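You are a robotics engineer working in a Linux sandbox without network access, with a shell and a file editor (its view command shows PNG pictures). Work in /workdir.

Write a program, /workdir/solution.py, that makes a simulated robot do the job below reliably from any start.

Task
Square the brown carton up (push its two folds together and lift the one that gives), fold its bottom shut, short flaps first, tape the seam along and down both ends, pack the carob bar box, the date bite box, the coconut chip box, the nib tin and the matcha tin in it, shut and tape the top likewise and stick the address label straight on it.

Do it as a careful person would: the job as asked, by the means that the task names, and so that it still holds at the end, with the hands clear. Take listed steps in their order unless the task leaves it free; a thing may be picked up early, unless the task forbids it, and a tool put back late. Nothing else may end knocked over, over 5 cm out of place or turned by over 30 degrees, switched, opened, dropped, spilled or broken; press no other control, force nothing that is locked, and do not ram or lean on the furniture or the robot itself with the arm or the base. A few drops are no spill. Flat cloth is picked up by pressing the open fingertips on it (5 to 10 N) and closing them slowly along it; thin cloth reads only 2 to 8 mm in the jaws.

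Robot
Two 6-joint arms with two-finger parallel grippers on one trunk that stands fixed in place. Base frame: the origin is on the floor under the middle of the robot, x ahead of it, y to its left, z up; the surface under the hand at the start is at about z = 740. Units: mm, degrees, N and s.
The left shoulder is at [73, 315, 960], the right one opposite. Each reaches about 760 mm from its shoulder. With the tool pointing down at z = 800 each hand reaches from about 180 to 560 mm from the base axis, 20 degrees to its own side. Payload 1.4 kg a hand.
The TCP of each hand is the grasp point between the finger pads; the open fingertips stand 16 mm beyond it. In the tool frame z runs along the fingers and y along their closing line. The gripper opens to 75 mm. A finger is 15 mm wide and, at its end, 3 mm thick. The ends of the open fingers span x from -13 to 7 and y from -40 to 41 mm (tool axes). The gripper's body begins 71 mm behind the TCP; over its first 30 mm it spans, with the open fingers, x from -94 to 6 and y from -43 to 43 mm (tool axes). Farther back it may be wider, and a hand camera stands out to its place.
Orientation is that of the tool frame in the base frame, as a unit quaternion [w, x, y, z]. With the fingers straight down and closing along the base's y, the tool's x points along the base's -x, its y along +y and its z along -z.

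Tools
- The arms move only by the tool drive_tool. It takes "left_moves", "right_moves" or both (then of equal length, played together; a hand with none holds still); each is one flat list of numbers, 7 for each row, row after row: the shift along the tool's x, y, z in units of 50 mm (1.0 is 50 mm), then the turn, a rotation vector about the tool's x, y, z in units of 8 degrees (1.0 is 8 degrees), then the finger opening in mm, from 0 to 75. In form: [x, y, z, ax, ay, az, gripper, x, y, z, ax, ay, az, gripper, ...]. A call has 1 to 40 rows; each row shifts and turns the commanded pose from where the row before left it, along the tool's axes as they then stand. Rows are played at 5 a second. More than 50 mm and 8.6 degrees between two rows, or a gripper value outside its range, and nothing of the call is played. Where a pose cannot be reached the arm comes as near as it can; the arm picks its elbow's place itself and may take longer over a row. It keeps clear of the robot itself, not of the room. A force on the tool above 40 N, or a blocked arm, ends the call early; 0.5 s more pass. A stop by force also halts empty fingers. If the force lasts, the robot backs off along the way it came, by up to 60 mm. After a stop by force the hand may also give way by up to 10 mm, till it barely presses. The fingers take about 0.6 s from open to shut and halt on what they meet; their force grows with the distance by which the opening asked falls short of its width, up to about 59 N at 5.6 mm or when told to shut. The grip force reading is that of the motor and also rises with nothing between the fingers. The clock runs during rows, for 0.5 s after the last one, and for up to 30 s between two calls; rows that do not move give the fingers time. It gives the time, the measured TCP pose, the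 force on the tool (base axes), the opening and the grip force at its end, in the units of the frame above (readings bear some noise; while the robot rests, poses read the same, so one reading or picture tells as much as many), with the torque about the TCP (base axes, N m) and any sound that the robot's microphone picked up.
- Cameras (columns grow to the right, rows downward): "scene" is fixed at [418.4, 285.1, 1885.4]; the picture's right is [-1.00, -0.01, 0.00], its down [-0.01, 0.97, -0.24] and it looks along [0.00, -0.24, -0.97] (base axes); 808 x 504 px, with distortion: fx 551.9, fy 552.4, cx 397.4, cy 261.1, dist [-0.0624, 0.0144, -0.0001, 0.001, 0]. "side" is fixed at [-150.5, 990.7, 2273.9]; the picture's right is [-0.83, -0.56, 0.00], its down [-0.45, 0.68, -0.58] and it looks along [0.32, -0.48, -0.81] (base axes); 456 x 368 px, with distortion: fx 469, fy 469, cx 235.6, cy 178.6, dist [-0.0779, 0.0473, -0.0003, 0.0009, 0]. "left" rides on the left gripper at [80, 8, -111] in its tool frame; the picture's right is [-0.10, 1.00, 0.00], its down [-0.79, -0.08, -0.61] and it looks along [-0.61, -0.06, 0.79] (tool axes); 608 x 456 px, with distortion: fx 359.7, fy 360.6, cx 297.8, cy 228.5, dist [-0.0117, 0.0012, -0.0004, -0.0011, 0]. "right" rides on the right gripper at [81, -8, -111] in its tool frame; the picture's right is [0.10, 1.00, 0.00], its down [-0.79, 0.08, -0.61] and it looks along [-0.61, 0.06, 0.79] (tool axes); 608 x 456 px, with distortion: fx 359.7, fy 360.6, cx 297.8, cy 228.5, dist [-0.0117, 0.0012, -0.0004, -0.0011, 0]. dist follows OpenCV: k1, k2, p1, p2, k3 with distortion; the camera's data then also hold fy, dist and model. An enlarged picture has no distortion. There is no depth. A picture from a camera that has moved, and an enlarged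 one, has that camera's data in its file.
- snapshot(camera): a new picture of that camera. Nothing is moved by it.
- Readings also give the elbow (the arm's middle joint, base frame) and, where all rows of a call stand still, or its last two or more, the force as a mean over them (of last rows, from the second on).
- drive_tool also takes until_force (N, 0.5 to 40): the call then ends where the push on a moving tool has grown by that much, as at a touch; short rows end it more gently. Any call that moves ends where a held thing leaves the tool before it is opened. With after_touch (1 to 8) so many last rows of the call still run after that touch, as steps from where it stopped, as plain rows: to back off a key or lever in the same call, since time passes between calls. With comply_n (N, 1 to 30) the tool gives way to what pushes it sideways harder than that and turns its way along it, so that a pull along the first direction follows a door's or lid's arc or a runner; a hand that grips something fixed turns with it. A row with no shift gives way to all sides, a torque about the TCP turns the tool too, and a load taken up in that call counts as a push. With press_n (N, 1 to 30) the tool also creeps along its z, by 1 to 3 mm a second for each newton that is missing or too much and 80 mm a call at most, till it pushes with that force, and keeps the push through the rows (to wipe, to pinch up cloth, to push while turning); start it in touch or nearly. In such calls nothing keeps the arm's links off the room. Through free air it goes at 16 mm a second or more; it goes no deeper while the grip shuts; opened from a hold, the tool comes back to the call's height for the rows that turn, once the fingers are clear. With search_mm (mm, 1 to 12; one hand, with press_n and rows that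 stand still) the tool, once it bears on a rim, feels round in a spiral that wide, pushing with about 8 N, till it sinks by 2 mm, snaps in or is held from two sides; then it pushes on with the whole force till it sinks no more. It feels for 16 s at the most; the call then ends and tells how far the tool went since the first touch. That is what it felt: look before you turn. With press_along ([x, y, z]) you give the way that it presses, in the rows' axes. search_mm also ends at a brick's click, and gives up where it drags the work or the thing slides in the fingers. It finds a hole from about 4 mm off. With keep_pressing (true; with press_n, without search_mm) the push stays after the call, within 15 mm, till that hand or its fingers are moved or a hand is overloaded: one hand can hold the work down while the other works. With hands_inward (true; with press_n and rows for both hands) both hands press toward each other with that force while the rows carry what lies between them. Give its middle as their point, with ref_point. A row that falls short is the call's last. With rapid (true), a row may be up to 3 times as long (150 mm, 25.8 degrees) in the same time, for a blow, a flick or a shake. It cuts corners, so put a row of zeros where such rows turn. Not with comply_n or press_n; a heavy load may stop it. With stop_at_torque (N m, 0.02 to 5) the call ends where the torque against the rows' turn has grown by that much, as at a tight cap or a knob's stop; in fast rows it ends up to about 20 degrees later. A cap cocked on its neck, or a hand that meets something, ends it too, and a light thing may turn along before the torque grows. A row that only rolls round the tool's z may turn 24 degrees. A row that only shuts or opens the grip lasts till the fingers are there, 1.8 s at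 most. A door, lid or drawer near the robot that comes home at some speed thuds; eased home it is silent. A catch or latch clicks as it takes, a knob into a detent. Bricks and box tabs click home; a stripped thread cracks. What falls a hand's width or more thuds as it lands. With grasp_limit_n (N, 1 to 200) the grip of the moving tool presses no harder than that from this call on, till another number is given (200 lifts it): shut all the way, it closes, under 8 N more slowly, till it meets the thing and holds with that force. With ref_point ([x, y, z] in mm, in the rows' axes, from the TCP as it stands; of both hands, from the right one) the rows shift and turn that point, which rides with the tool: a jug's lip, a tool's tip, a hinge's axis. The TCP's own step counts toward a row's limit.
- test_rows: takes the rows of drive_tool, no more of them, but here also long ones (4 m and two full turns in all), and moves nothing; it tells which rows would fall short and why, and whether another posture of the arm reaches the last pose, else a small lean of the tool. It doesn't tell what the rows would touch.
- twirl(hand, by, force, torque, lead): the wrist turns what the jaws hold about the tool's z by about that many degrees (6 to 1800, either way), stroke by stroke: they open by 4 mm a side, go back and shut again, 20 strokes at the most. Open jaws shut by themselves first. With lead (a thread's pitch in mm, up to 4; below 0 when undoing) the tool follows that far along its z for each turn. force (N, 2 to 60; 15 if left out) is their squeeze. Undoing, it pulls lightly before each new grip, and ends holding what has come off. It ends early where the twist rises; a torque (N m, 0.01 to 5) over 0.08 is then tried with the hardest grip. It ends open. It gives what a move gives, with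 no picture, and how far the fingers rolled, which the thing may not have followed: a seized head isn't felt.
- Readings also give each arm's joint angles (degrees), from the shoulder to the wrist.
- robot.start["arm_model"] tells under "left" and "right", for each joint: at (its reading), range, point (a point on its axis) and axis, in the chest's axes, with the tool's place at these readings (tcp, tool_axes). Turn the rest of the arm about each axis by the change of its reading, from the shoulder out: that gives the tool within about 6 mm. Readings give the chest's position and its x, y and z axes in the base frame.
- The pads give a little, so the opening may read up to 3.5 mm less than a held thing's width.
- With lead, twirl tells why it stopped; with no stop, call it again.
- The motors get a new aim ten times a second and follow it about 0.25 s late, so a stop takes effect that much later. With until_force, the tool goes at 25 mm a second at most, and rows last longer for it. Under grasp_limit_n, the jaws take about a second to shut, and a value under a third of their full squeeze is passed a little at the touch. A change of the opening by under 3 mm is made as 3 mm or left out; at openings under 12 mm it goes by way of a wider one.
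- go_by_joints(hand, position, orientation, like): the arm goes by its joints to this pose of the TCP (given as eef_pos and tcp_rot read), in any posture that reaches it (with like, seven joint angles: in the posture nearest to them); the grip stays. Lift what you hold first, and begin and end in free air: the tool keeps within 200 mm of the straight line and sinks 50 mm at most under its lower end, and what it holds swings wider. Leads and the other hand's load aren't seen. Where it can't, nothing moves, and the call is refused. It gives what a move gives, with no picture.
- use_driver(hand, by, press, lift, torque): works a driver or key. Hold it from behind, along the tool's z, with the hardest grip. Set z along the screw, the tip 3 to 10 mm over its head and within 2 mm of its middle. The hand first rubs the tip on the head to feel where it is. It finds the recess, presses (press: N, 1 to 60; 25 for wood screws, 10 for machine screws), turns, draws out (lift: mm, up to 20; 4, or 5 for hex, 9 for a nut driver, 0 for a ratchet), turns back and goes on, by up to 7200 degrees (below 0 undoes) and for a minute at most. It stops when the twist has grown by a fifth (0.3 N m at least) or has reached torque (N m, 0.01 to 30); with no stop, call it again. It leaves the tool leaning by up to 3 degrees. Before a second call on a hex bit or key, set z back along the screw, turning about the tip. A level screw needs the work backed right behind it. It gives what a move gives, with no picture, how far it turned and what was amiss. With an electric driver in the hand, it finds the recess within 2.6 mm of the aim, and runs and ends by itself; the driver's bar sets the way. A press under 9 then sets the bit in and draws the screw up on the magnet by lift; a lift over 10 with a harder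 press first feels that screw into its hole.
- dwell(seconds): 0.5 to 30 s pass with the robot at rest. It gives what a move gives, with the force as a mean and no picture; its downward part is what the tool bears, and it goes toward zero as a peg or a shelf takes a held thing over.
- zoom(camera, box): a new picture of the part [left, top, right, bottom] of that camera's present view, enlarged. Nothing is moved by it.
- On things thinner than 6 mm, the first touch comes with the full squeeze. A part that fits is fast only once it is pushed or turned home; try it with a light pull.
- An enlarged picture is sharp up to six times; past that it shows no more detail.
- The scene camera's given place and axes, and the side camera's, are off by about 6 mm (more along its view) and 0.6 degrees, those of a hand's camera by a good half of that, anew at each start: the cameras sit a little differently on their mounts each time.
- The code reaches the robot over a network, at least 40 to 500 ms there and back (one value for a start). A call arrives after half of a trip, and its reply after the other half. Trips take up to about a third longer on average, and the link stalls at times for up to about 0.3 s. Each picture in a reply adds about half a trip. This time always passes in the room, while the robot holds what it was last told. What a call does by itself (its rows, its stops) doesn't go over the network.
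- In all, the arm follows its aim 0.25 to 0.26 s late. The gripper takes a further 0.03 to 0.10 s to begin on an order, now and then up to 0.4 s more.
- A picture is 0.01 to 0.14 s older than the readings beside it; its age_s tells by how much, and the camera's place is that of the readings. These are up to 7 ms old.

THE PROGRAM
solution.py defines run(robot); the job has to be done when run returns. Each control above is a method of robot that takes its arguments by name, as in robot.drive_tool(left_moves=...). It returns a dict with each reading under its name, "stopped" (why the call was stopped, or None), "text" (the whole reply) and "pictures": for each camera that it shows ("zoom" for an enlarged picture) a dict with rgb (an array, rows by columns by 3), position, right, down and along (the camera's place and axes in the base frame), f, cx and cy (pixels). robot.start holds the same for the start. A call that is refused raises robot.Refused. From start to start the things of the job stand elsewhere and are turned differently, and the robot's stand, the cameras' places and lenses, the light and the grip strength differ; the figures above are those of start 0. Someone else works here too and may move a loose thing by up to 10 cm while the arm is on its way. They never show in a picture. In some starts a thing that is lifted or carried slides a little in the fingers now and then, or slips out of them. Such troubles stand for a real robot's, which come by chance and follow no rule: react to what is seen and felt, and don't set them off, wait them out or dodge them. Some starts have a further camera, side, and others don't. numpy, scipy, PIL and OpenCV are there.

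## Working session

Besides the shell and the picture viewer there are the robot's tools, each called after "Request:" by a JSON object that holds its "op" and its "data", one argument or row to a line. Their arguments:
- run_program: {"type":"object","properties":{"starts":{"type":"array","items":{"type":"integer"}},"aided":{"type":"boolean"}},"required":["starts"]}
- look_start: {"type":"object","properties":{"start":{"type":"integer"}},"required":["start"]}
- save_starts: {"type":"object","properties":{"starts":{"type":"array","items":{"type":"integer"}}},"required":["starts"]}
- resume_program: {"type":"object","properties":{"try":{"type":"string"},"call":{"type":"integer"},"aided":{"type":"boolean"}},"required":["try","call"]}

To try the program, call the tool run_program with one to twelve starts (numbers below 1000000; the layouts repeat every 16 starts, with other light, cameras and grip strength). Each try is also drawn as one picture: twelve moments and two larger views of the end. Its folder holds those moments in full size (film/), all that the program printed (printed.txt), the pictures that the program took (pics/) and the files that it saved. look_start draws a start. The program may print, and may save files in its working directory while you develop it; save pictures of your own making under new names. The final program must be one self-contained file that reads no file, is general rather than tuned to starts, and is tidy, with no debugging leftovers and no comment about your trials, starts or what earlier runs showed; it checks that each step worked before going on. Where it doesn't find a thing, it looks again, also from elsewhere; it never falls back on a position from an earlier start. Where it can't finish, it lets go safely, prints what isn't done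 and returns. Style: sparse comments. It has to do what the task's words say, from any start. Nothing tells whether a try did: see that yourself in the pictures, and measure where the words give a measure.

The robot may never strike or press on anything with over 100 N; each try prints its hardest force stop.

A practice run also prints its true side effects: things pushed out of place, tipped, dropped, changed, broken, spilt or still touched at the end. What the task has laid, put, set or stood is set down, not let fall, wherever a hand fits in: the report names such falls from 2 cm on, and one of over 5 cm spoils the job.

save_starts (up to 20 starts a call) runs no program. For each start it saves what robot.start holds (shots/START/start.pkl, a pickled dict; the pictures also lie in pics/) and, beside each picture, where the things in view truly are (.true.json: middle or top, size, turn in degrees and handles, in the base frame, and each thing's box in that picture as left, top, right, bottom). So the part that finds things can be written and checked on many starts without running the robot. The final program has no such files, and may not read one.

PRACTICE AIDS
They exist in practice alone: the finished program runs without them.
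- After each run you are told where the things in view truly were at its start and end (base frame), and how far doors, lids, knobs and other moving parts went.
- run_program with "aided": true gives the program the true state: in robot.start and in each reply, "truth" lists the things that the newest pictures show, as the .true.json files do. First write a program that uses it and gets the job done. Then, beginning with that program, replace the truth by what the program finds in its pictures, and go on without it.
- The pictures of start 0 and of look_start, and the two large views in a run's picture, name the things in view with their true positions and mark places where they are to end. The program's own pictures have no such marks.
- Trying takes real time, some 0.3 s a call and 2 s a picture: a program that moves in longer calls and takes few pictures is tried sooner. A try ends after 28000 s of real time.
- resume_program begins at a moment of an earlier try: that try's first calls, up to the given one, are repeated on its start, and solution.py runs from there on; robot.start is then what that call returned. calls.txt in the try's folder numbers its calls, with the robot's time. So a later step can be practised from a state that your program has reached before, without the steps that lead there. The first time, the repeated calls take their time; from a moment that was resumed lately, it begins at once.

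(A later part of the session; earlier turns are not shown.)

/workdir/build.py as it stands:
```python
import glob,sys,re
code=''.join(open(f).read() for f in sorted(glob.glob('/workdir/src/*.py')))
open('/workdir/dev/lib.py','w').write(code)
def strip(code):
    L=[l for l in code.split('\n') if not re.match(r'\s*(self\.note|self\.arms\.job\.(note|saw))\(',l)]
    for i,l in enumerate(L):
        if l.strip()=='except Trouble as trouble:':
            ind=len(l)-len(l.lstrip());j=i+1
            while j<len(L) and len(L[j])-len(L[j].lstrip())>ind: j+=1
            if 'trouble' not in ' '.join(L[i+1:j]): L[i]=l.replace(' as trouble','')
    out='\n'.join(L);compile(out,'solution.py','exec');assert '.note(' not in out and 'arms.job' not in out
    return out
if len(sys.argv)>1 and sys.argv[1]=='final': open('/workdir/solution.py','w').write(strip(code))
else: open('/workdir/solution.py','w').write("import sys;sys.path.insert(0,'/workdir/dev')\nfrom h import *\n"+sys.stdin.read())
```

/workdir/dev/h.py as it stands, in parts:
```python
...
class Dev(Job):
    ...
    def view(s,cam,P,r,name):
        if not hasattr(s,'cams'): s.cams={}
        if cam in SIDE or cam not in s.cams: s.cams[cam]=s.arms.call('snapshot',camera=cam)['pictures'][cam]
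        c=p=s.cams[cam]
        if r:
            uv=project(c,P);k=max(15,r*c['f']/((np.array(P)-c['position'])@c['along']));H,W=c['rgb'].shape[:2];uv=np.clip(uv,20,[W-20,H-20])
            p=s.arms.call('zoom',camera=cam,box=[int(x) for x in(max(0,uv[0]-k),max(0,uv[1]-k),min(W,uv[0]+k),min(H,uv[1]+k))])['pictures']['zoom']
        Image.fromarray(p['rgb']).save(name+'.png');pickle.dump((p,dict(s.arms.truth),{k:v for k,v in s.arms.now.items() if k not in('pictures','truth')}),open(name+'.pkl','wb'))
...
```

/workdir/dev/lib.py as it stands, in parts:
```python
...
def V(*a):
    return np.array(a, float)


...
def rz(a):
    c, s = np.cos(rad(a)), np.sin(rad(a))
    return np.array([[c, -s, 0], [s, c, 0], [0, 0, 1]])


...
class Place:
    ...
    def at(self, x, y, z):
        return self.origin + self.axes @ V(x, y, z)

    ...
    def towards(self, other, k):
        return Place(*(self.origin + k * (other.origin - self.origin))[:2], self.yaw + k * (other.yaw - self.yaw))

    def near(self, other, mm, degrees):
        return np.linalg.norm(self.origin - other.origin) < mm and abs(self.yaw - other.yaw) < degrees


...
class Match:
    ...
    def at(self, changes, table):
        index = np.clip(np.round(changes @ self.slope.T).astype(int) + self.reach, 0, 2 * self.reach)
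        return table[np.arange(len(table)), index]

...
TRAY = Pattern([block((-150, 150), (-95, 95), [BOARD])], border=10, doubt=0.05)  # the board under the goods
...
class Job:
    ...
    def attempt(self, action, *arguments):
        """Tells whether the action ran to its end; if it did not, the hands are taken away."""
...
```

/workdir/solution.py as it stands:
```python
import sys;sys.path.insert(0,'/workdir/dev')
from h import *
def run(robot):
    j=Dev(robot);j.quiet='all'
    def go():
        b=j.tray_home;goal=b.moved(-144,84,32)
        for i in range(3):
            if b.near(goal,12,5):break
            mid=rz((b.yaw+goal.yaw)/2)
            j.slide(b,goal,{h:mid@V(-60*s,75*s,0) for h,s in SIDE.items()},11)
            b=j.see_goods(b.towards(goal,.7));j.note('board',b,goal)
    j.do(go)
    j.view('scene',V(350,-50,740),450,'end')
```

```bash
cd /workdir && sed -n 521,990p src/d_steps.py
```

```text
        arms.go("right", wall(25), wall(30, 70), speed=15, hold=0)
        way_back.update(self.fold({"right": (V(0, 0, 0), ry(-43) @ DOWN, 70)}, 76.7, self.top - 2, 81, near, 16))
        self.leave_folds(way_back)

    def fold_flaps(self):
        """Folds the short flaps, then the long ones, going by what the flaps are seen to do."""
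        for _ in range(9):
            far, near, short = *self.flaps[:2], min(self.flaps[2:])
            if short < FOLDED < max(far, near):
                break
            if min(far, near) > FOLDED:
                return
            if short < FOLDED:
                place, action, outcome = self.fold_at, self.fold_short, [0, 0, 55, 55]
            elif far < 18:
                place, action, outcome = self.fold_at, self.crease_far, [30, near, 82, 86]
            else:
                place, action, outcome = self.tape_at, self.fold_long, [47, 47, 86, 86]
            self.place(place, 22, 8)
            self.attempt(action)
            self.see_box(flaps=outcome)
        raise Trouble("the flaps would not stay folded")

    def at_gun(self, place, spot, attitude, up, grip=None):
        return place.at(*spot + UP * (GUN_Z + up)), place.axes @ attitude, grip

    def see_gun(self):
        """If someone has moved the gun, its home has moved with it."""
        left, self.gun = self.gun, self.eyes.gun(self.gun)
        if not self.gun_held and not self.gun.near(left, 22, 12):
            self.gun_home = self.gun.moved(*left.local(self.gun_home.origin)[:2], self.gun_home.yaw - left.yaw)
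        self.gun_held = False

    def grasp_gun(self, spot, attitude, trust=0):
        """The hand's own view corrects the aim across the handle and, as far as it is trusted, along it."""
        arms = self.arms
        arms.go("right", self.at_gun(self.gun, spot, attitude, 120, 60), by_joints=True, spin=8, hold=0)
        arms.go("right", self.at_gun(self.gun, spot, attitude, 45))
        arms.settle("right")
        seen = self.eyes.below("right", see_gun, self.gun, 0.25)
        if not seen.near(self.gun, 40, 12):
            raise Trouble("the tape gun is not where it was")
        self.gun = self.gun.moved(*self.gun.local(seen.origin)[:2] * V(trust, 0.8), 0.5 * (seen.yaw - self.gun.yaw))
        arms.go("right", self.at_gun(self.gun, spot, attitude, 0), speed=8)
        self.gun_held = True
        self.shut_on("right", "handle", 17, 27)
        arms.untrim("right")
        arms.go("right", self.at_gun(self.gun, spot, attitude, 24), speed=6, push=3.5 * UP)

    def lay_gun(self, place, spot, attitude):
        arms = self.arms
        arms.go("right", self.at_gun(place, spot, attitude, 24), speed=10, spin=5)
        arms.settle("right", times=2)
        arms.go("right", self.at_gun(place, spot, attitude, 0), speed=5, push=FREE["right"], ramp=9)
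        arms.fingers("right", 60)
        arms.untrim("right")
        arms.go("right", self.at_gun(place, spot, attitude, 120), hold=0)
        arms.park("right")
        self.gun = place
        self.see_gun()

    def turn_gun(self, goal):
        """The hand leans so that it stays clear of the platform, and its camera of the table's edge."""
        for lean, pitch in product((0, 10, 18), (18, 6, -6)):
            hand = rx(lean) @ ry(-pitch) @ DOWN
            (p, R), end = (self.at_gun(place, TURN_GRIP, hand, 0)[:2] for place in (self.gun, goal))
            if self.room.off_edge(p + R @ V(90, 0, -120), 25) and min(off_platform(p, R), off_platform(*end)) > 14:
                break
        else:
            hand = ry(6) @ DOWN
        if self.attempt(self.grasp_gun, TURN_GRIP, hand):
            self.attempt(self.lay_gun, goal, TURN_GRIP, hand)

    def handy(self, place, spare):
        """Tells whether the hand can take a gun that lies there the way that taping needs."""
        pose = self.at_gun(place, TAPE_GRIP, TAPE_HAND, 0)[:2]
        q = ik("right", *pose)[0]
        return (0 < q[5] < 113 - 6 * spare and off_platform(*pose) > 16 + 16 * spare
                and self.room.off_edge(links("right", q)[3], 78 + 22 * spare))

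    def handy_place(self):
        """The gun's home, turned about the roll and shifted no more than it takes."""
        home = self.gun_home
        for turn, shift in sorted(grid((176, 4), (30, 10)) + V(0, 30), key=lambda change: np.abs(change) @ (1, 0.2)):
            place = Place(*(home.at(*ROLL) - rz(home.yaw + turn) @ ROLL)[:2] + shift * V(-0.4, 1), home.yaw + turn)
            if self.handy(place, 1):
                return place
        raise Trouble("the tape gun lies out of reach")

    def take_gun(self):
        for _ in range(7):
            self.see_gun()
            goal = self.handy_place()
            if not self.handy(self.gun, 0) or not self.gun.near(goal, 40, 15):
                self.turn_gun(goal)
            elif self.attempt(self.lift_gun):
                return
        raise Trouble("the tape gun could not be picked up")

    def lift_gun(self):
        self.grasp_gun(TAPE_GRIP, TAPE_HAND, 0.7)
        self.arms.go("right", self.at_gun(self.gun, TAPE_GRIP, TAPE_HAND, 140), hold=0)

    def hold_shut(self):
        """Presses both long flaps down, one finger on each, beyond the middle of the seam."""
        arms, A = self.arms, along_seam(25)
        arms.go("left", self.box.tip(0, 57, self.top + 95, A, 70), by_joints=True, hold=0)
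        arms.go("left", self.box.tip(0, 57, self.top + 55, A), speed=15)
        arms.settle("left")
        for up, share, opening in ((35, 0, 70), (22, 0.25, 62), (10, 0.5, 56), (0, 0.8, 54), (0, 1, 54)):
            arms.go("left", self.box.tip(0, 57, self.top + up, A, opening), speed=8, hold=1, ramp=2, push=-HOLD * share * UP)
            arms.trim("left", [UP], 0.5)
        self.note("shut", self.box.local(arms.tip("left")) - self.top * UP)

    def hold_aside(self):
        arms, A = self.arms, along_seam(20, 22)
        arms.untrim("left")
        arms.shift("left", self.box.axes @ V(0, 25, 25), speed=6, hold=0, push=FREE["left"])
        arms.go("left", self.box.tip(60, 60, self.top + 25, A, 0), self.box.tip(57, 15, self.top + 20, A), speed=10)
        arms.settle("left")
        arms.go("left", self.box.tip(57, 15, self.top - 2, A), speed=6, hold=0)
        arms.go("left", push=-HOLD * UP, ramp=4, hold=3)

    def with_gun(self, y, z, tilt):
        """Pose of the hand that has the gun's roller over the seam, z above the carton's top."""
        A = self.box.axes @ np.array([[0, 0, -1], [0, -1, 0], [-1, 0, 0]]) @ rz(-tilt)
        return self.box.at(0, y, self.top + z) + A @ (TAPE_GRIP - ROLLER), A @ TAPE_HAND, None

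    def roller_at(self):
        p, R = self.arms.pose("right")
        return (self.box.local(p + R @ TAPE_HAND.T @ (ROLLER - TAPE_GRIP)) - self.top * UP)[1:]

    def roll(self, *points, force=(0, 0), contact=None, gain=0.5, **options):
        """Takes the roller through (y, z, tilt) with a force along y and z; gives the y and z that it reached."""
        arms, box = self.arms, self.box
        path = [self.with_gun(*point) for point in points]
        lever, push = box.at(0, points[-1][0], self.top + points[-1][1]) - path[-1][0], box.axes @ V(0, *force)
        brace = -HOLD * UP - np.clip(force[0], -5, 6) * box.axes[:, 1]
        arms.move(right=path, push={"right": np.r_[push + 4 * UP, np.cross(lever / 1000, push)], "left": brace}, **options)
        if gain:
            arms.trim("right", [box.axes[:, contact]] if contact else [], gain, lever)
        self.note("roll", points[-1], force, "->", self.roller_at(), arms.width("right"), " ".join(arms.sounds))
        return self.roller_at()

    def run_tape(self):
        arms, roll = self.arms, self.roll
        del arms.sounds[:]
        arms.go("right", self.with_gun(-95, 240 - self.top, 0), by_joints=True, hold=0, push=4 * UP)
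        arms.go("right", self.with_gun(-150, 30, 10), speed=20, hold=0)
        roll((-150, -10, 10), speed=15, gain=0.8)
        roll((-145, -45, 10), speed=10, gain=0.8)
        roll((-136, -67, 10), speed=6)
        loose = arms.offset["right"]
        y, z = roll((-122, -67, 10), force=(3, 0), contact=1, speed=4, hold=3)
        roll((y, -67, 10), force=(8, 0), contact=1)
        for height in (-50, -33, -17):
            y, z = roll((y - 3, height, 10), force=(7.5, 0), contact=1, speed=4)
        wall, arms.offset["right"] = y - 4, loose
        for height in range(-9, 46, 6):
            y, z = roll((wall + np.clip(height + 5, 0, 10), height, 10), force=(1.5, 0), gain=0, speed=3)
            if y > wall + 10 and z > -5:
                break
        else:
            raise Trouble("the roller did not get over the near edge")
        y, top = roll((max(y, wall + 22), z + 2, 10), force=(1, 0), gain=0, speed=3, hold=0)
        y, top = roll((y + 8, 7, 10), force=(2, -7), contact=2, speed=3)
        for along, tilt in ((wall + 62, 6), (wall + 96, 0)):
            y, top = roll((along, top, tilt), force=(1, -7), contact=2, speed=6, spin=3)
        self.hold_aside()
        for along, tilt in ((-5, -10), (20, -22), (45, -35), (75, -50), (wall + 226, -57)):
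            y, top = roll((along, top, tilt), force=(0, -7), contact=2, speed=6, spin=3)
        for along in wall + np.arange(233, 280, 6):
            y, z = roll((along, top - 2, -57), force=(0, -4), gain=0, speed=3)
            if z < top - 9:
                break
        else:
            raise Trouble("the roller did not get over the far edge")
        y, z = roll((y - 2, top - 28, -57), force=(-3, -1), contact=1, speed=3)
        for depth in (34, 54, 74):
            y, z = roll((y + 3, top - depth, -57), force=(-7.5, 0), contact=1, speed=4)
        del arms.sounds[:]
        for tilt in (-50, -43, -36, -29, -22):
            roll((y + 4, top - 74, tilt), force=(-5, 0), gain=0, spin=3, hold=1)
            if "snap" in arms.sounds:
                break
        else:
            raise Trouble("the tape did not tear off")
        roll((y + 30, top - 66, tilt), (y + 30, top - 40, -25), gain=0, speed=12, hold=0)

    def holds_gun(self):
        return self.arms.grip["right"] == 0 and 17 < self.arms.width("right") < 27

    def leave_seam(self):
        """Takes the left hand off the carton and the gun, from wherever it is, back to its place."""
        arms, box = self.arms, self.box
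        arms.untrim()
        if np.linalg.norm(arms.tip("left") - box.at(0, 0, self.top)) < 150:
            arms.shift("left", box.axes @ V(15, 0, 25), speed=6, hold=0, push=FREE["left"])
            arms.shift("left", box.axes @ V(40, 20, 30), hold=0)
        if not self.holds_gun():
            raise Trouble("the tape gun slipped out")
        y, z = self.roller_at()
        if z < 50 and abs(y) < 180:
            away = np.sign(y) * max(abs(y), 150) if z < 10 else y
            arms.shift("right", box.axes @ V(0, away - y, max(0, min(10, z))), speed=8, hold=0, push=4 * UP)
            arms.shift("right", (70 - z) * UP, speed=12, hold=0)
        if y > -100:
            arms.go("right", self.with_gun(0, 85, -10), hold=0)
        arms.go("right", self.at_gun(self.gun, TAPE_GRIP, TAPE_HAND, 150), by_joints=True, hold=0, push=4 * UP)
        arms.park("left")
        self.lay_gun(self.gun, TAPE_GRIP, TAPE_HAND)

    def tape_seam(self):
        try:
            self.hold_shut()
            self.run_tape()
            return True
        except Trouble as trouble:
            self.note("FAILED", "run_tape", str(trouble)[:90])
            return False
        finally:
            self.attempt(self.leave_seam)

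    def tape(self):
        for _ in range(3):
            self.place(self.tape_at, 25, 8)
            self.take_gun()
            if self.tape_seam():
                self.box, taped = self.eyes.shut(self.box, self.top)
                if taped:
                    return
            self.see_box()
        raise Trouble("the tape did not hold")

    def clamped(self, place, y, z, gap=-2):
        return {h: place.tip(s * (78.5 + gap), y, z, CLAMP_HAND[h], 0) for h, s in SIDE.items()}

    def clamp(self, y, z, force):
        """Holds the carton between the fingertips of both hands, on its long walls."""
        arms, box = self.arms, self.box
        arms.move(**both(self.clamped(box, y, z + 130, 50)), by_joints=True, hold=0)
        arms.move(**both(self.clamped(box, y, z + 15, 30)), speed=20, hold=0)
        arms.move(**both(self.clamped(box, y, z, 14)), speed=8)
        arms.settle(*SIDE, times=2)
        arms.move(**both(self.clamped(box, y, z)), speed=4, hold=0)
        arms.move(push={h: -s * force * box.axes[:, 0] for h, s in SIDE.items()}, ramp=4, hold=4)

    def unclamp(self, place, y, z):
        arms = self.arms
        arms.move(**both(self.clamped(place, y, z, 3)), push=FREE, ramp=4, hold=3)
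        arms.untrim()
        arms.move(**both(self.clamped(place, y, z + 5, 28), self.clamped(place, y, z + 130, 50)), speed=15, hold=0)
        arms.park()

    def swing_round(self):
        """Lifts the carton off centre, so that it swings round, and sets it down on its taped end."""
        arms, box = self.arms, self.box
        self.clamp(45, 88, 13)
        for y, z in ((55, 120), (80, 160), (110, 185), (130, 204), (125, 186), (90, 180), (45, 162), (10, 133), (-12, 98)):
            arms.move(**both(self.clamped(box, y, z)), speed=8, hold=1)
            for h in SIDE:
                arms.trim(h, [box.axes[:, 0]], 0.4)
        self.unclamp(box, -12, 98)

    def turn_over(self):
        for _ in range(3):
            done, self.top = self.attempt(self.swing_round), SHORT
            with suppress(Trouble):
                if done:
                    return self.see_box(self.box.moved(y=28), [0] * 4)
            self.top = TALL
            self.box, taped = self.eyes.shut(self.box, TALL)
            if not taped:
                break
        raise Trouble("the carton would not turn over")

    def above(self, name, z, opening=None):
        """The hand's waypoint over a good. It leans away from the robot's stand and, high up, stays within reach."""
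        good = self.goods[name]
        lean = np.clip((280 - good.origin[0]) / 4.5, 0, 15) * np.cos(rad(good.yaw))
        p, R, _ = good.tip(lean * max(z - 45, 0) / 60, 0, z, along_seam(STOW[name][3], lean) if z < 200 else along_seam(14))
        return drawn_in("left", p, R, opening) if z > 100 else (p, R, opening)

    def pick(self, name):
        arms, width = self.arms, GOODS[name][0][0]
        arms.go("left", self.above(name, 130, min(75, width + 20)), by_joints=True, hold=0)
        for _ in range(4):
            arms.go("left", self.above(name, 70), speed=15)
            arms.settle("left")
            before = self.goods[name]
            good = self.eyes.below("left", lambda view, guess, r: see_good(view, name, guess, r), before, 0.3)
            self.goods[name] = good
            if good.near(before, 7, 6):
                break
        arms.go("left", self.above(name, 21), speed=9)
        arms.settle("left")
        self.shut_on("left", name, width - 5, width + 6, 11)
        arms.untrim("left")
        arms.go("left", self.above(name, 70), speed=8, hold=0)
        arms.go("left", self.above(name, 215), speed=20, hold=0)

    def stow(self, name):
        arms, box = self.arms, self.box
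        x, y, z, _, pitch = STOW[name]
        lean = -13 * np.sign(x)

        def inside(k, up, opening=None):
            return box.tip(k * x, y + (1 - k) * (-26 - y) * 0.5, up, along_seam(pitch, k * lean), opening)

        arms.go("left", box.tip(0, -26, 215, along_seam(14)), by_joints=True, speed=20, spin=4)
        arms.settle("left")
        arms.go("left", inside(0.4, 135), inside(0.8, 105), speed=10, spin=4, hold=0)
        arms.go("left", inside(1, z + 48), speed=8, spin=4)
        arms.settle("left")
        arms.go("left", inside(1, z + 12), speed=6)
        self.note("stow", box.local(arms.tip("left")), arms.width("left"))
        if arms.width("left") < 30 or box.local(arms.tip("left"))[2] > z + 36:
            raise Trouble(f"the {name} did not go in")
        arms.fingers("left", arms.width("left") + 11)
        arms.untrim("left")
        arms.go("left", inside(1, z + 55), inside(0.7, 115), inside(0.3, 150), box.tip(0, -26, 205, along_seam(14)),
                speed=12, hold=0)

    def put_back(self, name):
        arms = self.arms
        arms.untrim("left")
        arms.go("left", drawn_in("left", V(*arms.pose("left")[0][:2], TABLE + 230), arms.aim["left"][1]), speed=12, hold=0)
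        arms.go("left", self.above(name, 215), self.above(name, 70), speed=20, hold=0)
        arms.go("left", self.above(name, 21), speed=6)
        arms.fingers("left", 75)

    def carry(self, name):
        try:
            self.pick(name)
            self.stow(name)
            self.arms.park("left")
        except Trouble:
            if self.arms.grip["left"] == 0 and abs(self.arms.width("left") - GOODS[name][0][0]) < 5:
                self.put_back(name)
            raise

    def pack(self):
        for name in GOODS:
            for _ in range(5):
                self.place(self.fold_at, 22, 7)
                self.goods[name] = self.eyes.good(name, self.goods[name])
                if np.all(np.abs(self.box.local(self.goods[name].origin)[:2]) < (75, 110)) or self.attempt(self.carry, name):
                    break
                self.see_box()
            else:
                raise Trouble(f"the {name} could not be packed")
        self.see_box()

    def peel_label(self):
        """Pinches the end that overhangs the feeder and peels the label off."""
        arms, label = self.arms, self.label
        A = ry(np.interp(np.linalg.norm((label.origin - shoulder("right"))[:2]), [370, 520], [15, 0])) @ LABEL_HAND
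        while ik("right", *label.tip(-42, 0, 77, A)[:2])[0][5] < -105:
            A = A @ rz(2)
        arms.go("right", label.tip(-105, 0, 170, A, 36), by_joints=True, hold=0)
        arms.go("right", label.tip(-85, 0, 92, A), speed=15)
        arms.settle("right", times=2)
        if not self.eyes.below("right", see_label, label, 0.2).near(label, 30, 20):
            raise Trouble("the label is not where it was")
        arms.go("right", label.tip(-42, 0, 77, A), speed=8)
        arms.settle("right", times=2)
        arms.fingers("right", 0, hold=5, grasp_limit_n=200)
        arms.go("right", label.tip(-42, 0, 140, A), speed=5, hold=0)
        arms.go("right", label.tip(-80, 0, 215, A), speed=10)
        arms.untrim("right")
        arms.go("right", self.with_label(44, 50), by_joints=True, speed=20)
        if not self.eyes.label_gone(label):
            raise Trouble("the label stayed on the feeder")

    def take_label(self):
        for _ in range(4):
            self.label = self.eyes.label(self.label)
            if self.attempt(self.peel_label):
                return
        raise Trouble("the label would not come off the feeder")

    def with_label(self, angle, up):
        """Waypoint of the hand that holds the label by one end, at this angle above its other end on the carton."""
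        return self.box.tip(LABEL_X, -57 + 98 * np.cos(rad(angle)), self.top + 98 * np.sin(rad(angle)) + up, rz(-90) @ LABEL_HAND)

    def lay_label(self):
        """Lets the hanging end touch first and draws the label down flat behind it."""
        arms, arc, place, A = self.arms, self.with_label, self.box.moved(x=LABEL_X), rz(-90) @ LABEL_HAND
        arms.go("right", arc(44, 28), speed=8)
        arms.settle("right", times=2)
        for angle in (44, 32, 20, 10, 4):
            arms.go("right", arc(angle, 4), speed=5)
            arms.trim("right", gain=0.5)
        arms.go("right", arc(4, 8)[:2] + (10,), hold=4)
        arms.go("right", place.tip(0, 62, self.top + 16, A), speed=3, hold=0)
        arms.untrim()
        arms.go("right", place.tip(0, 100, self.top + 25, A), place.tip(0, 100, self.top + 70, A), speed=8, hold=0)
        arms.park("right")

    def press_label(self):
        arms, place, A = self.arms, self.box.moved(x=LABEL_X), along_seam(20)
        arms.go("left", place.tip(0, 0, self.top + 70, A, 54), by_joints=True, hold=0)
        arms.go("left", place.tip(0, 0, self.top + 25, A), speed=15)
        arms.settle("left")
        for opening in (54, 16):
            dabs = [place.tip(0, y, self.top + z, A, opening) for y in (0, -22, -44, 22, 44) for z in (20, -20, -20, 20)]
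            arms.go("left", *dabs, speed=14)
        arms.go("left", place.tip(0, 44, self.top + 70, A), hold=0)
        arms.park("left")

    def stick_label(self):
        self.take_label()
        self.lay_label()
        self.press_label()
        self.box = self.eyes.shut(self.box, self.top)[0]
        label = self.eyes.label(self.box.moved(x=LABEL_X, yaw=90), 40, self.top)
        self.note("label", self.box.local(label.origin), wrap(label.yaw - self.box.yaw - 90, 180))
        if abs(wrap(label.yaw - self.box.yaw - 90, 180)) > 6:
            raise Trouble("the label is askew")

    def gun_back(self):
        for _ in range(4):
            self.see_gun()
            if self.gun.near(self.gun_home, 18, 10):
                return
            self.turn_gun(self.gun_home)
        raise Trouble("the tape gun would not go back")

    def set_aside(self, goal):
        self.clamp(-15, 80, 9)
        self.arms.move(**both(self.clamped(goal, -15, 82)), speed=8)
        self.unclamp(goal, -15, 82)

    def tray_back(self):
        """Moves the carton off the place of the goods' board, and that board back."""
        if not self.tray_home:
            return
        for _ in range(4):
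            x, y, _ = self.tray_home.local(self.box.origin)
            if y < -195:
                self.move_board(TRAY, self.tray, self.tray_home)
                return
            goal = Place(*self.tray_home.at(x + 25, -220, 0)[:2], self.box.yaw)
            self.attempt(self.set_aside, goal)
            self.box = self.eyes.shut(goal, self.top)[0]
        raise Trouble("the carton would not make way for the goods' board")

    def give_up(self):
        for step in (self.withdraw, self.board_back, self.gun_back)[:3 if self.gun else 1]:
            with suppress(Trouble):
                step()


def run(robot):
    job = Job(robot)
    steps = [("look the table over", job.survey), ("square the carton", job.square), ("stand it bottom up", job.stand),
             ("fold the bottom", job.fold_flaps), ("tape the bottom", job.tape), ("turn it over", job.turn_over),
             ("pack it", job.pack), ("fold the top", job.fold_flaps), ("tape the top", job.tape),
             ("put the tape gun back", job.gun_back), ("stick the label on straight", job.stick_label),
             ("tidy up", job.tray_back)]
    for i, (_, step) in enumerate(steps):
        try:
            step()
        except Trouble as trouble:
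            print(f"Stopped, because {trouble}. Not done: {', '.join(name for name, _ in steps[i:])}.")
            return job.give_up()
    print("The carton is packed, taped and labelled.")
```

```bash
cd /workdir && cat src/b_arms.py && cat dev/p5.py
```

```text
STAY = (None, None, None)
FREE = {"left": V(0, 0, 0), "right": V(0, 0, 0)}


def leaned(hand, p, R):
    """A pose that would stretch the arm is leaned outward about the fingertips."""
    tip, axis = p + 16 * R[:, 2], rz(heading(p - shoulder(hand)))[:, 1]
    for angle in range(21):
        S = from_rotvec(-angle * axis) @ R
        if ik(hand, tip - 16 * S[:, 2], S)[0][2] > 33:
            return tip - 16 * S[:, 2], S
    return p, R


def both(*pairs):
    """Turns a series of waypoints for each hand into a path for each hand."""
    return {hand: [pair[hand] for pair in pairs] for hand in pairs[0]}


class Arms:
    """Drives the arms along waypoints (position, axes, opening), making up for their soft, sticky joints."""

    def __init__(self, robot):
        self.robot, self.now = robot, robot.start
        self.build = {h: Build(h) for h in SIDE}
        self.aim, self.sent = {h: self.pose(h) for h in SIDE}, {h: self.reading(h) for h in SIDE}
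        self.grip = {h: float(np.clip(self.width(h), 0, 75)) for h in SIDE}
        self.sense, self.wrench, self.offset = ({h: np.zeros(6) for h in SIDE} for _ in range(3))
        self.sounds, self.rest = [], {h: (V(290, 350 * s, 1010), ry(-20) @ DOWN) for h, s in SIDE.items()}

    def call(self, control, **arguments):
        try:
            reply = getattr(self.robot, control)(**arguments)
        except self.robot.Refused as refusal:
            raise Trouble(f"{control} was refused: {refusal}")
        if "left_eef_pos" in reply:
            self.now = reply
        for line in re.findall(r"heard: (.*)", reply["text"]):
            self.sounds += re.findall(r"[a-z]+", line)
        return reply

    def reading(self, hand):
        w, x, y, z = self.now[hand + "_tcp_rot"]
        return V(*self.now[hand + "_eef_pos"]), Rotation.from_quat([x, y, z, w]).as_matrix()

    def joints(self, hand):
        return ik(hand, *self.reading(hand))[0]

    def pose(self, hand):
        return self.build[hand].links(self.joints(hand))[4:]

    def tip(self, hand):
        p, R = self.pose(hand)
        return p + 16 * R[:, 2]

    def width(self, hand):
        return self.now[hand + "_gripper_width"]

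    def dwell(self, seconds):
        self.call("dwell", seconds=seconds)

    def by_joints(self, hand, p, R):
        """Also makes sure that the robot's commanded pose is the one that later rows count from."""
        asked = links(hand, np.clip(self.build[hand].joints(p, R), LOW + 3, HIGH - 3))[4:]
        x, y, z, w = Rotation.from_matrix(asked[1]).as_quat().tolist()
        reply = self.call("go_by_joints", hand=hand, position=asked[0].tolist(), orientation=[w, x, y, z])
        for state in (self.sense, self.wrench, self.offset):
            state[hand] = np.zeros(6)
        self.aim[hand], self.sent[hand] = (self.pose(hand), self.reading(hand)) if reply["stopped"] else ((p, R), asked)
        if reply["stopped"]:
            raise Trouble(reply["stopped"])

    def regain(self, hands):
        """Makes the commanded poses known again after a stop; hands that are too close together back off first."""
        for backed in (False, True):
            try:
                for h in hands:
                    self.by_joints(h, *self.pose(h))
                return
            except Trouble:
                if backed:
                    raise
                self.call("drive_tool", **{h + "_moves": [0, 0, -0.4, 0, 0, 0, self.grip[h]] * 5 for h in hands})

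    def interpolate(self, paths, speed, spin, by_joints):
        poses, at, grip = [], dict(self.aim), dict(self.grip)
        for i in range(max(map(len, paths.values()))):
            goal, n = {}, 1
            for h, path in paths.items():
                p, R, opening = path[min(i, len(path) - 1)]
                goal[h] = leaned(h, at[h][0] if p is None else p, at[h][1] if R is None else R)
                grip[h] = grip[h] if opening is None else opening
                way = np.linalg.norm(goal[h][0] - at[h][0]) / speed
                n = max(n, int(np.ceil(max(way, np.linalg.norm(rotvec(at[h][1].T @ goal[h][1])) / spin) - 1e-6)))
            for k in np.arange(1, n + 1) / n:
                step = {}
                for h, (p, R) in goal.items():
                    p0, R0 = at[h]
                    if by_joints:
                        arch = V(0, -min(1, 7 * k, 7 * (1 - k)) * min(6, np.linalg.norm(p - p0) / 40), 0, 0, 0, 0)
                        step[h] = (*links(h, (1 - k) * ik(h, p0, R0)[0] + k * ik(h, p, R)[0] + arch)[4:], grip[h])
                    else:
                        step[h] = (p0 + k * (p - p0), R0 @ from_rotvec(k * rotvec(R0.T @ R)), grip[h])
                poses.append(step)
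            at.update(goal)
        return poses

    def command(self, hand, q, sense, wrench):
        """The pose to ask for so that the arm stands at q and pushes with the wrench."""
        reach = np.linalg.norm((links(hand, q)[3] - shoulder(hand))[:2])
        friction = V(0.27, 0.95 + 0.003 * (reach - 330), 0.87, 0.72, 0.6, 0.55)
        give = deg(jacobian(hand, q).T @ wrench / STIFFNESS) if wrench.any() else 0
        return links(hand, np.clip(q + give + friction * sense + self.offset[hand], LOW + 3, HIGH - 3))[4:]

    def move(self, left=None, right=None, speed=30, spin=6, hold=2, push=None, ramp=3, by_joints=False, again=True, **options):
        """Speed and spin are per row; push gives each hand a force or wrench, reached over ramp rows and kept."""
        paths = {h: path for h, path in (("left", left), ("right", right)) if path}
        push = push or {}
        paths.update({h: [STAY] for h in push if h not in paths})
        poses = self.interpolate(paths, speed, spin, by_joints)
        poses += poses[-1:] * hold
        for h in paths:
            if margin(h, [poses[-1][h]]) < -25:
                raise Trouble(f"the {h} hand cannot reach there")
        before, sent, rows = dict(self.wrench), dict(self.sent), []
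        self.wrench.update({h: np.r_[w, np.zeros(6)][:6] for h, w in push.items()})
        joints, wanted = {h: self.build[h].joints(*self.aim[h]) for h in paths}, {h: self.wrench[h] for h in paths}
        for i, step in enumerate(poses):
            goal, n, k = {}, 1, min(1, (i + 1) / min(ramp, len(poses)))
            for h in paths:
                q = self.build[h].joints(*step[h][:2])
                self.sense[h], joints[h] = np.clip(self.sense[h] + (q - joints[h]) / 0.12, -1, 1), q
                p, R = goal[h] = self.command(h, q, self.sense[h], (1 - k) * before[h] + k * self.wrench[h])
                n = max(n, int(np.linalg.norm(p - sent[h][0]) / 49) + 1,
                        int(np.linalg.norm(rotvec(sent[h][1].T @ R)) / 8.4) + 1)
            for rest in range(n, 0, -1):
                row = {"step": i}
                for h, (p, R) in goal.items():
                    shift, turn = (p - sent[h][0]) / rest, rotvec(sent[h][1].T @ R) / rest
                    row[h] = np.round(np.r_[sent[h][1].T @ shift / 50, turn / 8, step[h][2]], 7).tolist()
                    sent[h] = (sent[h][0] + shift, sent[h][1] @ from_rotvec(turn))
                rows.append(row)
        for i in range(0, len(rows), 40):
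            part = rows[i:i + 40]
            reply = self.call("drive_tool", **{h + "_moves": sum((row[h] for row in part), []) for h in paths}, **options)
            self.grip.update({h: part[-1][h][6] for h in paths})
            stop = reply["stopped"]
            short = [float(x) for pair in re.findall(r"short by ([\d.]+) mm and ([\d.]+)", reply["text"]) for x in pair]
            if stop or short:
                self.regain(paths)
                if stop or max(short) > 22:
                    raise Trouble(stop or "a pose was out of reach")
                if again:
                    rest = both(*poses[part[-1]["step"]:])
                    self.move(**rest, speed=speed, spin=spin, push=wanted, again=False, **options)
                return
        self.sent = sent
        self.aim.update({h: poses[-1][h][:2] for h in paths})

    def go(self, hand, *waypoints, push=None, **options):
        self.move(**{hand: list(waypoints) or [STAY]}, push=None if push is None else {hand: push}, **options)

    def shift(self, hand, by, **options):
        self.go(hand, (self.aim[hand][0] + by, None, None), **options)

    def fingers(self, hand, opening, hold=3, **options):
        self.go(hand, (None, None, opening), hold=hold, **options)

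    def trim(self, hand, held=(), gain=0.7, lever=V(0, 0, 0)):
        """Offsets the joints against the pose error, except in the directions in which the lever's end is held."""
        (p, R), (p0, R0) = self.pose(hand), self.aim[hand]
        error = np.r_[(p0 - p) / 1000, rad(rotvec(R0 @ R.T))]
        for normal in held:
            error[:3] -= normal * (normal @ (error[:3] + np.cross(error[3:], lever / 1000)))
        change = deg(np.linalg.solve(jacobian(hand, ik(hand, p0, R0)[0]), error))
        self.offset[hand] = np.clip(self.offset[hand] + gain * change, -8, 8)

    def settle(self, *hands, times=1):
        for _ in range(times):
            for h in hands:
                self.trim(h)
            self.move(**{h: [STAY] for h in hands}, hold=1)

    def untrim(self, *hands):
        for h in hands or SIDE:
            self.offset[h] = np.zeros(6)

    def park(self, *hands):
        """Takes hands that are in free air out of the cameras' way."""
        self.untrim(*hands)
        hands = hands or tuple(SIDE)
        self.move(**{h: [(*self.rest[h], None)] for h in hands},
                  speed=40, spin=8, hold=0, by_joints=True, push={h: FREE[h] for h in hands})
        for h in hands:
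            self.by_joints(h, *self.aim[h])
from d import *
import lib
from lib import *
def I(p): return '%d,%d,%d'%(*p.origin[:2],p.yaw)
def plan(hands,pattern,board,goal,box=None,lim=0.7):
    def cost(c):
        hand,end,spot,normal,way=c
        start=spot-20*normal
        on_card=box is not None and np.all(np.abs(box.moved(y=-75).local(start))[:2]<(135,195))
        awkward=any(p[0]<245 or np.linalg.norm((p-shoulder(hand))[:2])>565 for p in(start,spot+way))
        radial=abs(np.cos(rad(heading(way)-heading(spot+way/2-shoulder(hand)))))
        return miss(end,goal)+25*on_card+500*awkward+200*max(0,radial-lim)
    for i in range(9):
        c=min(((h,*s) for h in hands for s in shoves(board,pattern)),key=cost);hand,end,spot,normal,way=c
        if miss(board,goal)<14 or miss(end,goal)>miss(board,goal)-7: break
        print('  ',hand,I(end),'spot',spot[:2].round(),'way',way[:2].round(),'slant %d'%wrap(heading(way)-heading(spot+way/2-shoulder(hand))),'n %d'%wrap(heading(way)-heading(normal)))
        board=end
    print('  miss %d'%miss(board,goal));return board
for name,home,x,y,box in(('14',Place(419,-38,-44),144,84,Place(265,-224,-23)),('11',Place(425,-30,-44),144,123,Place(256,-236,-66))):
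    goal=home.moved(-x,y,32);print(name,I(goal))
    b=plan(['right'],TRAY,home,goal,box)
    print(' via');b=plan(['right'],TRAY,plan(['right'],TRAY,home,home.moved(x=45-x),box),goal,box)
    print(' back');plan(['left','right'],TRAY,goal,home)
    print(' back left');plan(['left'],TRAY,goal,home)
```

```bash
cd /workdir && ls runs | tail -8; ls runs/148_start14; grep -v '^#[0-9]* fold\|roll' runs/148_start14/log.txt | tail -70
```

```text
144_start14
145_start14
146_start11
146_start14
147_start14
148_start14
149_start14
150_start14
calls.txt
end.pkl
end.png
film
film.png
log.txt
pics
printed.txt
saw_0874_carton.pkl
saw_0884_board.pkl
saw_0904_board.pkl
saw_0921_board.pkl
saw_0938_board.pkl
solution.py
state2.pkl
#869 !! reach right 1 252,-375,961 -51,16,111,87,44,-33
#874 saw shut carton scene 323,-252,57 0 0.89
#874 plan 372,117,-13 372,19,-26 419,-38,-44 left 393,210,740 0,-1,0 21,-103,0
#880 shove 13 22 12 -3,8,-7 399,192,750 3
#884 saw grey board scene 372,113,-13 0.79 err -5,-2,0
#884 plan 372,113,-13 372,14,-26 419,-38,-44 left 393,205,740 0,-1,0 20,-103,0
#890 shove 13 12 26 -1,-1,-2 398,197,745 3
#891 shove 25 25 23 -4,-2,-2 403,186,745 3
#892 shove 38 35 22 -3,-3,-1 405,175,744 3
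#893 shove 48 46 21 -2,-3,-1 405,164,744 3
#894 shove 59 55 22 -2,-4,0 407,156,743 3
#895 shove 68 64 23 -1,-4,0 409,146,743 3
#896 shove 77 73 25 0,-4,0 409,137,743 3
#897 shove 86 82 27 -1,-4,0 411,129,743 3
#898 shove 95 92 27 -1,-4,0 414,120,743 3
#899 shove 105 99 31 1,-5,0 414,112,743 3
#900 shove 108 104 32 1,-4,-1 414,107,744 3
#904 saw grey board scene 360,26,-20 0.95 err -5,-1,0
#904 plan 360,26,-20 354,-38,-42 419,-38,-44 right 420,105,740 0,-1,0 25,-87,0
#910 shove 13 9 31 -4,-5,-3 430,101,743 0
#911 shove 22 21 28 -8,-3,-3 436,90,743 0
#912 shove 34 30 30 -7,-7,-5 439,82,746 0
#913 shove 43 40 29 -9,-5,-8 443,73,748 0
#914 shove 53 57 20 -6,1,-9 443,56,749 0
#915 shove 70 68 18 -1,-2,-9 442,44,749 0
#916 shove 81 79 17 1,-2,-9 443,33,749 0
#917 shove 92 88 18 2,-3,-9 445,24,749 0
#921 saw grey board scene 361,6,-25 0.96 err -5,-1,1
#921 plan 361,6,-25 352,-46,-43 419,-38,-44 right 429,80,740 0,-1,0 14,-74,0
#927 shove 13 8 33 -5,-6,-2 438,77,742 0
#928 shove 21 17 35 -6,-5,-2 441,68,743 0
#929 shove 30 30 30 -8,-1,-3 444,55,743 0
#930 shove 43 41 28 -5,-3,-4 444,44,744 0
#931 shove 54 52 27 -3,-3,-5 443,33,745 0
#932 shove 65 62 27 -1,-3,-6 443,22,746 0
#933 shove 75 70 30 0,-5,-6 444,15,746 0
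#934 shove 78 73 33 0,-5,-6 445,11,746 0
#938 saw grey board scene 353,-39,-37 0.97 err -4,-1,1
#938 plan 353,-39,-37 351,-45,-41 419,-38,-44 left 482,-18,740 -1,-1,0 0,-15,0
#938 FAILED END a board would not move ['tray_back', 'move_board']
```

```bash
cd /workdir && grep -n "def shove_board" -A48 src_old5/d_steps.py; grep -n "TRAY\b" src/*.py | head; grep -n "def board" -A14 src/c2_eyes.py
```

```text
120:    def shove_board(self, by):
121-        """Pushes the gun's board sideways with two spread fingertips."""
122-        arms, s = self.arms, np.sign(by)
123-
124-        def tips(y, z):
125-            return self.board.tip(0, y - s * (85 + PAD), z, rz(-90 * s) @ DOWN, 70)
126-
127-        arms.go("right", tips(-18 * s, 110), by_joints=True, hold=0)
128-        arms.go("right", tips(-18 * s, 20), speed=15)
129-        arms.settle("right")
130-        arms.go("right", tips(-18 * s, -2), speed=4)
131-        arms.go("right", tips(by, -2), speed=4, push=6 * s * self.board.axes[:, 1], ramp=6)
132-        for _ in range(2):
133-            arms.trim("right", [UP])
134-            arms.go("right")
135-        arms.untrim("right")
136-        arms.go("right", tips(by - 20 * s, 8), tips(by - 20 * s, 110), speed=10, hold=0, push=FREE["right"])
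137-        arms.park("right")
138-
139-    def move_board(self, goal):
140-        for _ in range(5):
141-            self.board = self.eyes.board(self.board)
142-            by = self.board.local(goal.origin)[1]
143-            if abs(by) < 9:
144-                self.gun = self.eyes.gun(self.board.moved(yaw=10))
145-                return
146-            self.attempt(self.shove_board, by)
147-            self.board = self.board.moved(y=0.7 * by)
148-        raise Trouble("the tape gun's board would not move")
149-
150-    def make_room(self):
151-        if self.board_home:
152-            raise Trouble("there is no room to square the carton")
153-        self.board = self.board_home = self.eyes.board(self.gun.moved(yaw=-10))
154-        self.move_board(self.board.moved(y=-70))
155-        self.box = self.eyes.flat(self.box)
156-        self.room = Room(self.eyes.look("scene"), self.box)
157-
158-    def board_back(self):
159-        if self.board_home:
160-            self.move_board(self.board_home)
161-
162-    def lay_out(self):
163-        """Slides the flat carton to where it can be squared. If it is cramped, the gun's board makes way."""
164-        for _ in range(12):
165-            middle = self.box.moved(y=-75)
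166-            if self.room.slack(middle.numbers()) >= 0:
167-                return
168-            end = self.room.next_slide(middle)
src/c2_eyes.py:11:TRAY = Pattern([block((-150, 150), (-95, 95), [BOARD])], border=10, doubt=0.05)  # the board under the goods
src/d_steps.py:124:        self.tray = self.move_board(TRAY, home, home.moved(-x, y, 32), self.see_goods)
src/d_steps.py:961:                self.move_board(TRAY, self.tray, self.tray_home)
493:    def board(self, pattern, guess):
494-        return self.seek("grey board", lambda view, r: see_board(view, pattern, guess, r), guess.at(0, 0, BOARD), 170, 80, 0.5)
495-
496-    def good(self, name, guess, radius=70):
497-        return self.seek(name, lambda view, r: see_good(view, name, guess, r), guess.at(0, 0, 40), 60, radius, 0.5)
498-
499-    def label(self, guess, radius=70, height=FEEDER):
500-        return self.seek("address label", lambda view, r: see_label(view, guess, r, height), guess.at(0, 0, height), 70, radius, 0.6)
501-
502-    def label_gone(self, place):
503-        view = self.look("scene", place.at(0, 0, FEEDER), 110)
504-        found, score = see_label(view, place, 20)
505-        self.arms.job.saw("address label", "scene", view, found, score, 0.5)
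506-        return score < 0.5
```

View /workdir/runs/148_start14/film.png

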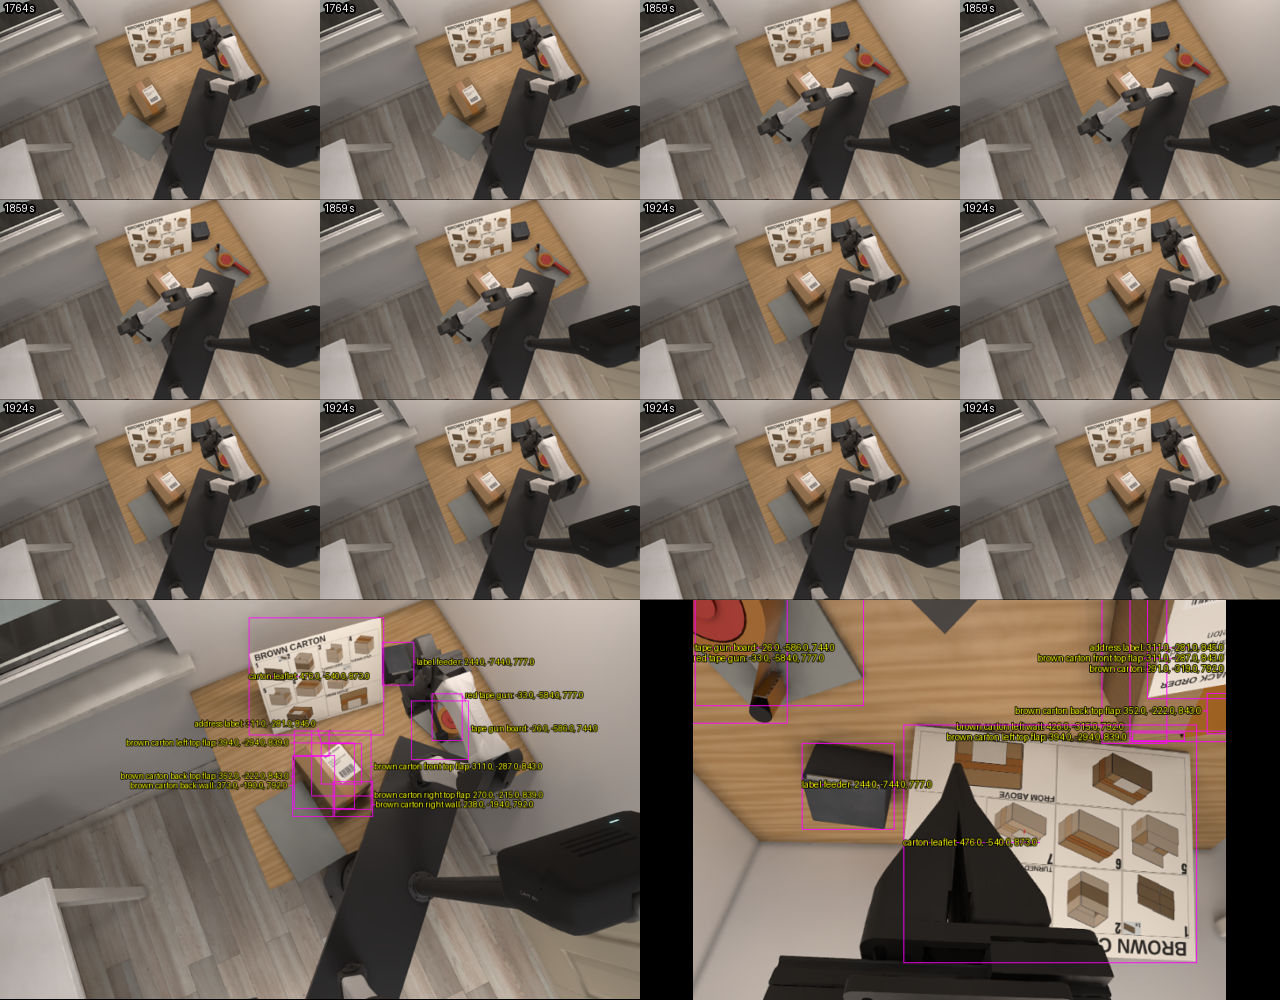

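```bash
cd /workdir && python build.py <<'E'
def run(robot):
    j=Dev(robot)
    def back():
        board,home=j.tray,j.tray_home
        for _ in range(4):
            if board.near(home,20,12): return
            spot=rz(board.towards(home,.5).yaw)@V(45,0,0)
            j.attempt(j.slide,board,home,{'left':spot},6)
            board=j.eyes.board(TRAY,board.towards(home,.7))
    j.do(back)
    j.view('scene',j.tray_home.at(0,0,0),300,'end')
E
grep -n "^87[0-9]\|^ *87[0-9]" runs/148_start14/calls.txt | cut -c1-120; grep -n "^86[0-9]\|^ *86[0-9]" runs/148_start14/calls.txt | cut -c1-120 | head -3
```

```text
870:870 1786.1 s drive_tool
871:871 1790.8 s drive_tool
872:872 1791.6 s go_by_joints
873:873 1792.4 s go_by_joints
874:874 1792.5 s zoom
875:875 1795.7 s drive_tool
876:876 1798.0 s drive_tool
877:877 1799.0 s drive_tool
878:878 1801.6 s drive_tool
879:879 1804.4 s drive_tool
860:860 1764.0 s zoom
861:861 1768.7 s drive_tool
862:862 1770.5 s drive_tool
```

Request:
{"op": "resume_program", "data": {
  "try": "148_start14",
  "call": 874,
  "aided": true
}}

```text
start 14: the program ran to its end; ended at 1908 s after 54 calls; force stops 0; side effects: goods board was pushed out of place; picture: runs/151_start14/film.png
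truly, at the start (base frame, mm): brown carton middle [274.0, -226.0, 742.0], turned -114.0 degrees; carob bar box middle [350.0, 38.0, 764.0], turned -134.0 degrees; brown carton inside top [233.0, -208.0, 818.0], turned -114.0 degrees; date bite box middle [408.0, -18.0, 766.0], turned -134.0 degrees; coconut chip box middle [461.0, -70.0, 766.0], turned -134.0 degrees; nib tin middle [544.0, -88.0, 767.0], turned -134.0 degrees; matcha tin middle [482.0, -153.0, 767.0], turned -134.0 degrees; address label middle [230.0, -723.0, 815.0], turned -146.0 degrees; brown carton back top flap middle [294.0, -399.0, 751.0], turned to 0.0 degrees (shut 90.0, open 0.0); brown carton back wall middle [213.0, -363.0, 751.0], turned to 178.0 degrees (shut 90.0, open 0.0); brown carton back bottom flap middle [132.0, -326.0, 751.0], turned to 0.0 degrees (shut 90.0, open 0.0); brown carton front top flap middle [355.0, -262.0, 742.0], turned to 0.0 degrees (shut 90.0, open 0.0); brown carton left top flap middle [366.0, -228.0, 748.0], turned to 0.0 degrees (shut 90.0, open 0.0); brown carton left wall middle [288.0, -194.0, 748.0], turned to 2.0 degrees (shut 90.0, open 0.0); brown carton front bottom flap middle [193.0, -190.0, 742.0], turned to 0.0 degrees (shut 90.0, open 0.0); brown carton left bottom flap middle [211.0, -159.0, 748.0], turned to 0.0 degrees (shut 90.0, open 0.0)
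truly, at the end (base frame, mm): brown carton middle [291.0, -319.0, 792.0], turned 147.0 degrees; address label middle [311.0, -281.0, 845.0], turned -122.0 degrees; brown carton front top flap middle [311.0, -287.0, 843.0], turned to 90.2 degrees (shut 90.0, open 0.0); brown carton right top flap middle [270.0, -215.0, 839.0], turned to 89.9 degrees (shut 90.0, open 0.0); brown carton left top flap middle [394.0, -294.0, 839.0], turned to 89.9 degrees (shut 90.0, open 0.0); brown carton back top flap middle [352.0, -222.0, 843.0], turned to 90.2 degrees (shut 90.0, open 0.0); brown carton right wall middle [238.0, -194.0, 792.0], turned to 89.6 degrees (shut 90.0, open 0.0); red tape gun middle [-33.0, -584.0, 777.0], turned -17.0 degrees; brown carton left wall middle [426.0, -315.0, 792.0], turned to 89.6 degrees (shut 90.0, open 0.0); tape gun board middle [-26.0, -586.0, 744.0], turned -117.0 degrees; carton leaflet middle [476.0, -540.0, 873.0], turned -141.0 degrees; brown carton back wall middle [373.0, -190.0, 792.0], turned to 90.4 degrees (shut 90.0, open 0.0); label feeder middle [244.0, -744.0, 777.0], turned -146.0 degrees; snack board middle [387.0, 105.0, 744.0], turned -107.0 degrees
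truly, parts that move: brown carton back top flap turns from 90 (shut) to 0 (open) degrees: 0 at the start, 0 to 90.2 on the way, 90.2 at the end; brown carton back wall turns from 90 (shut) to 0 (open) degrees: 178 at the start, 90.4 to 178 on the way, 90.4 at the end; brown carton back bottom flap turns from 90 (shut) to 0 (open) degrees: 0 at the start, 0 to 0 on the way, 0 at the end; brown carton front top flap turns from 90 (shut) to 0 (open) degrees: 0 at the start, 0 to 90.3 on the way, 90.2 at the end; brown carton left top flap turns from 90 (shut) to 0 (open) degrees: 0 at the start, 0 to 89.9 on the way, 89.9 at the end; brown carton left wall turns from 90 (shut) to 0 (open) degrees: 2 at the start, 2 to 89.6 on the way, 89.6 at the end; brown carton front bottom flap turns from 90 (shut) to 0 (open) degrees: 0 at the start, 0 to 0 on the way, 0 at the end; brown carton left bottom flap turns from 90 (shut) to 0 (open) degrees: 0 at the start, 0 to 0 on the way, 0 at the end
resumed at 874 err 1.31
#881 slide lag 6,0,9
#887 saw grey board scene 457,95,-13 0.59 err 77,-21,1
#894 slide lag 5,-2,9
#900 saw grey board scene 472,87,-14 0.56 err 93,-26,1
#907 slide lag 4,-4,8
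#913 saw grey board scene 467,83,-16 0.55 err 88,-27,0
#920 slide lag 5,-2,8
#926 saw grey board scene 455,82,-16 0.56 err 77,-25,1
```

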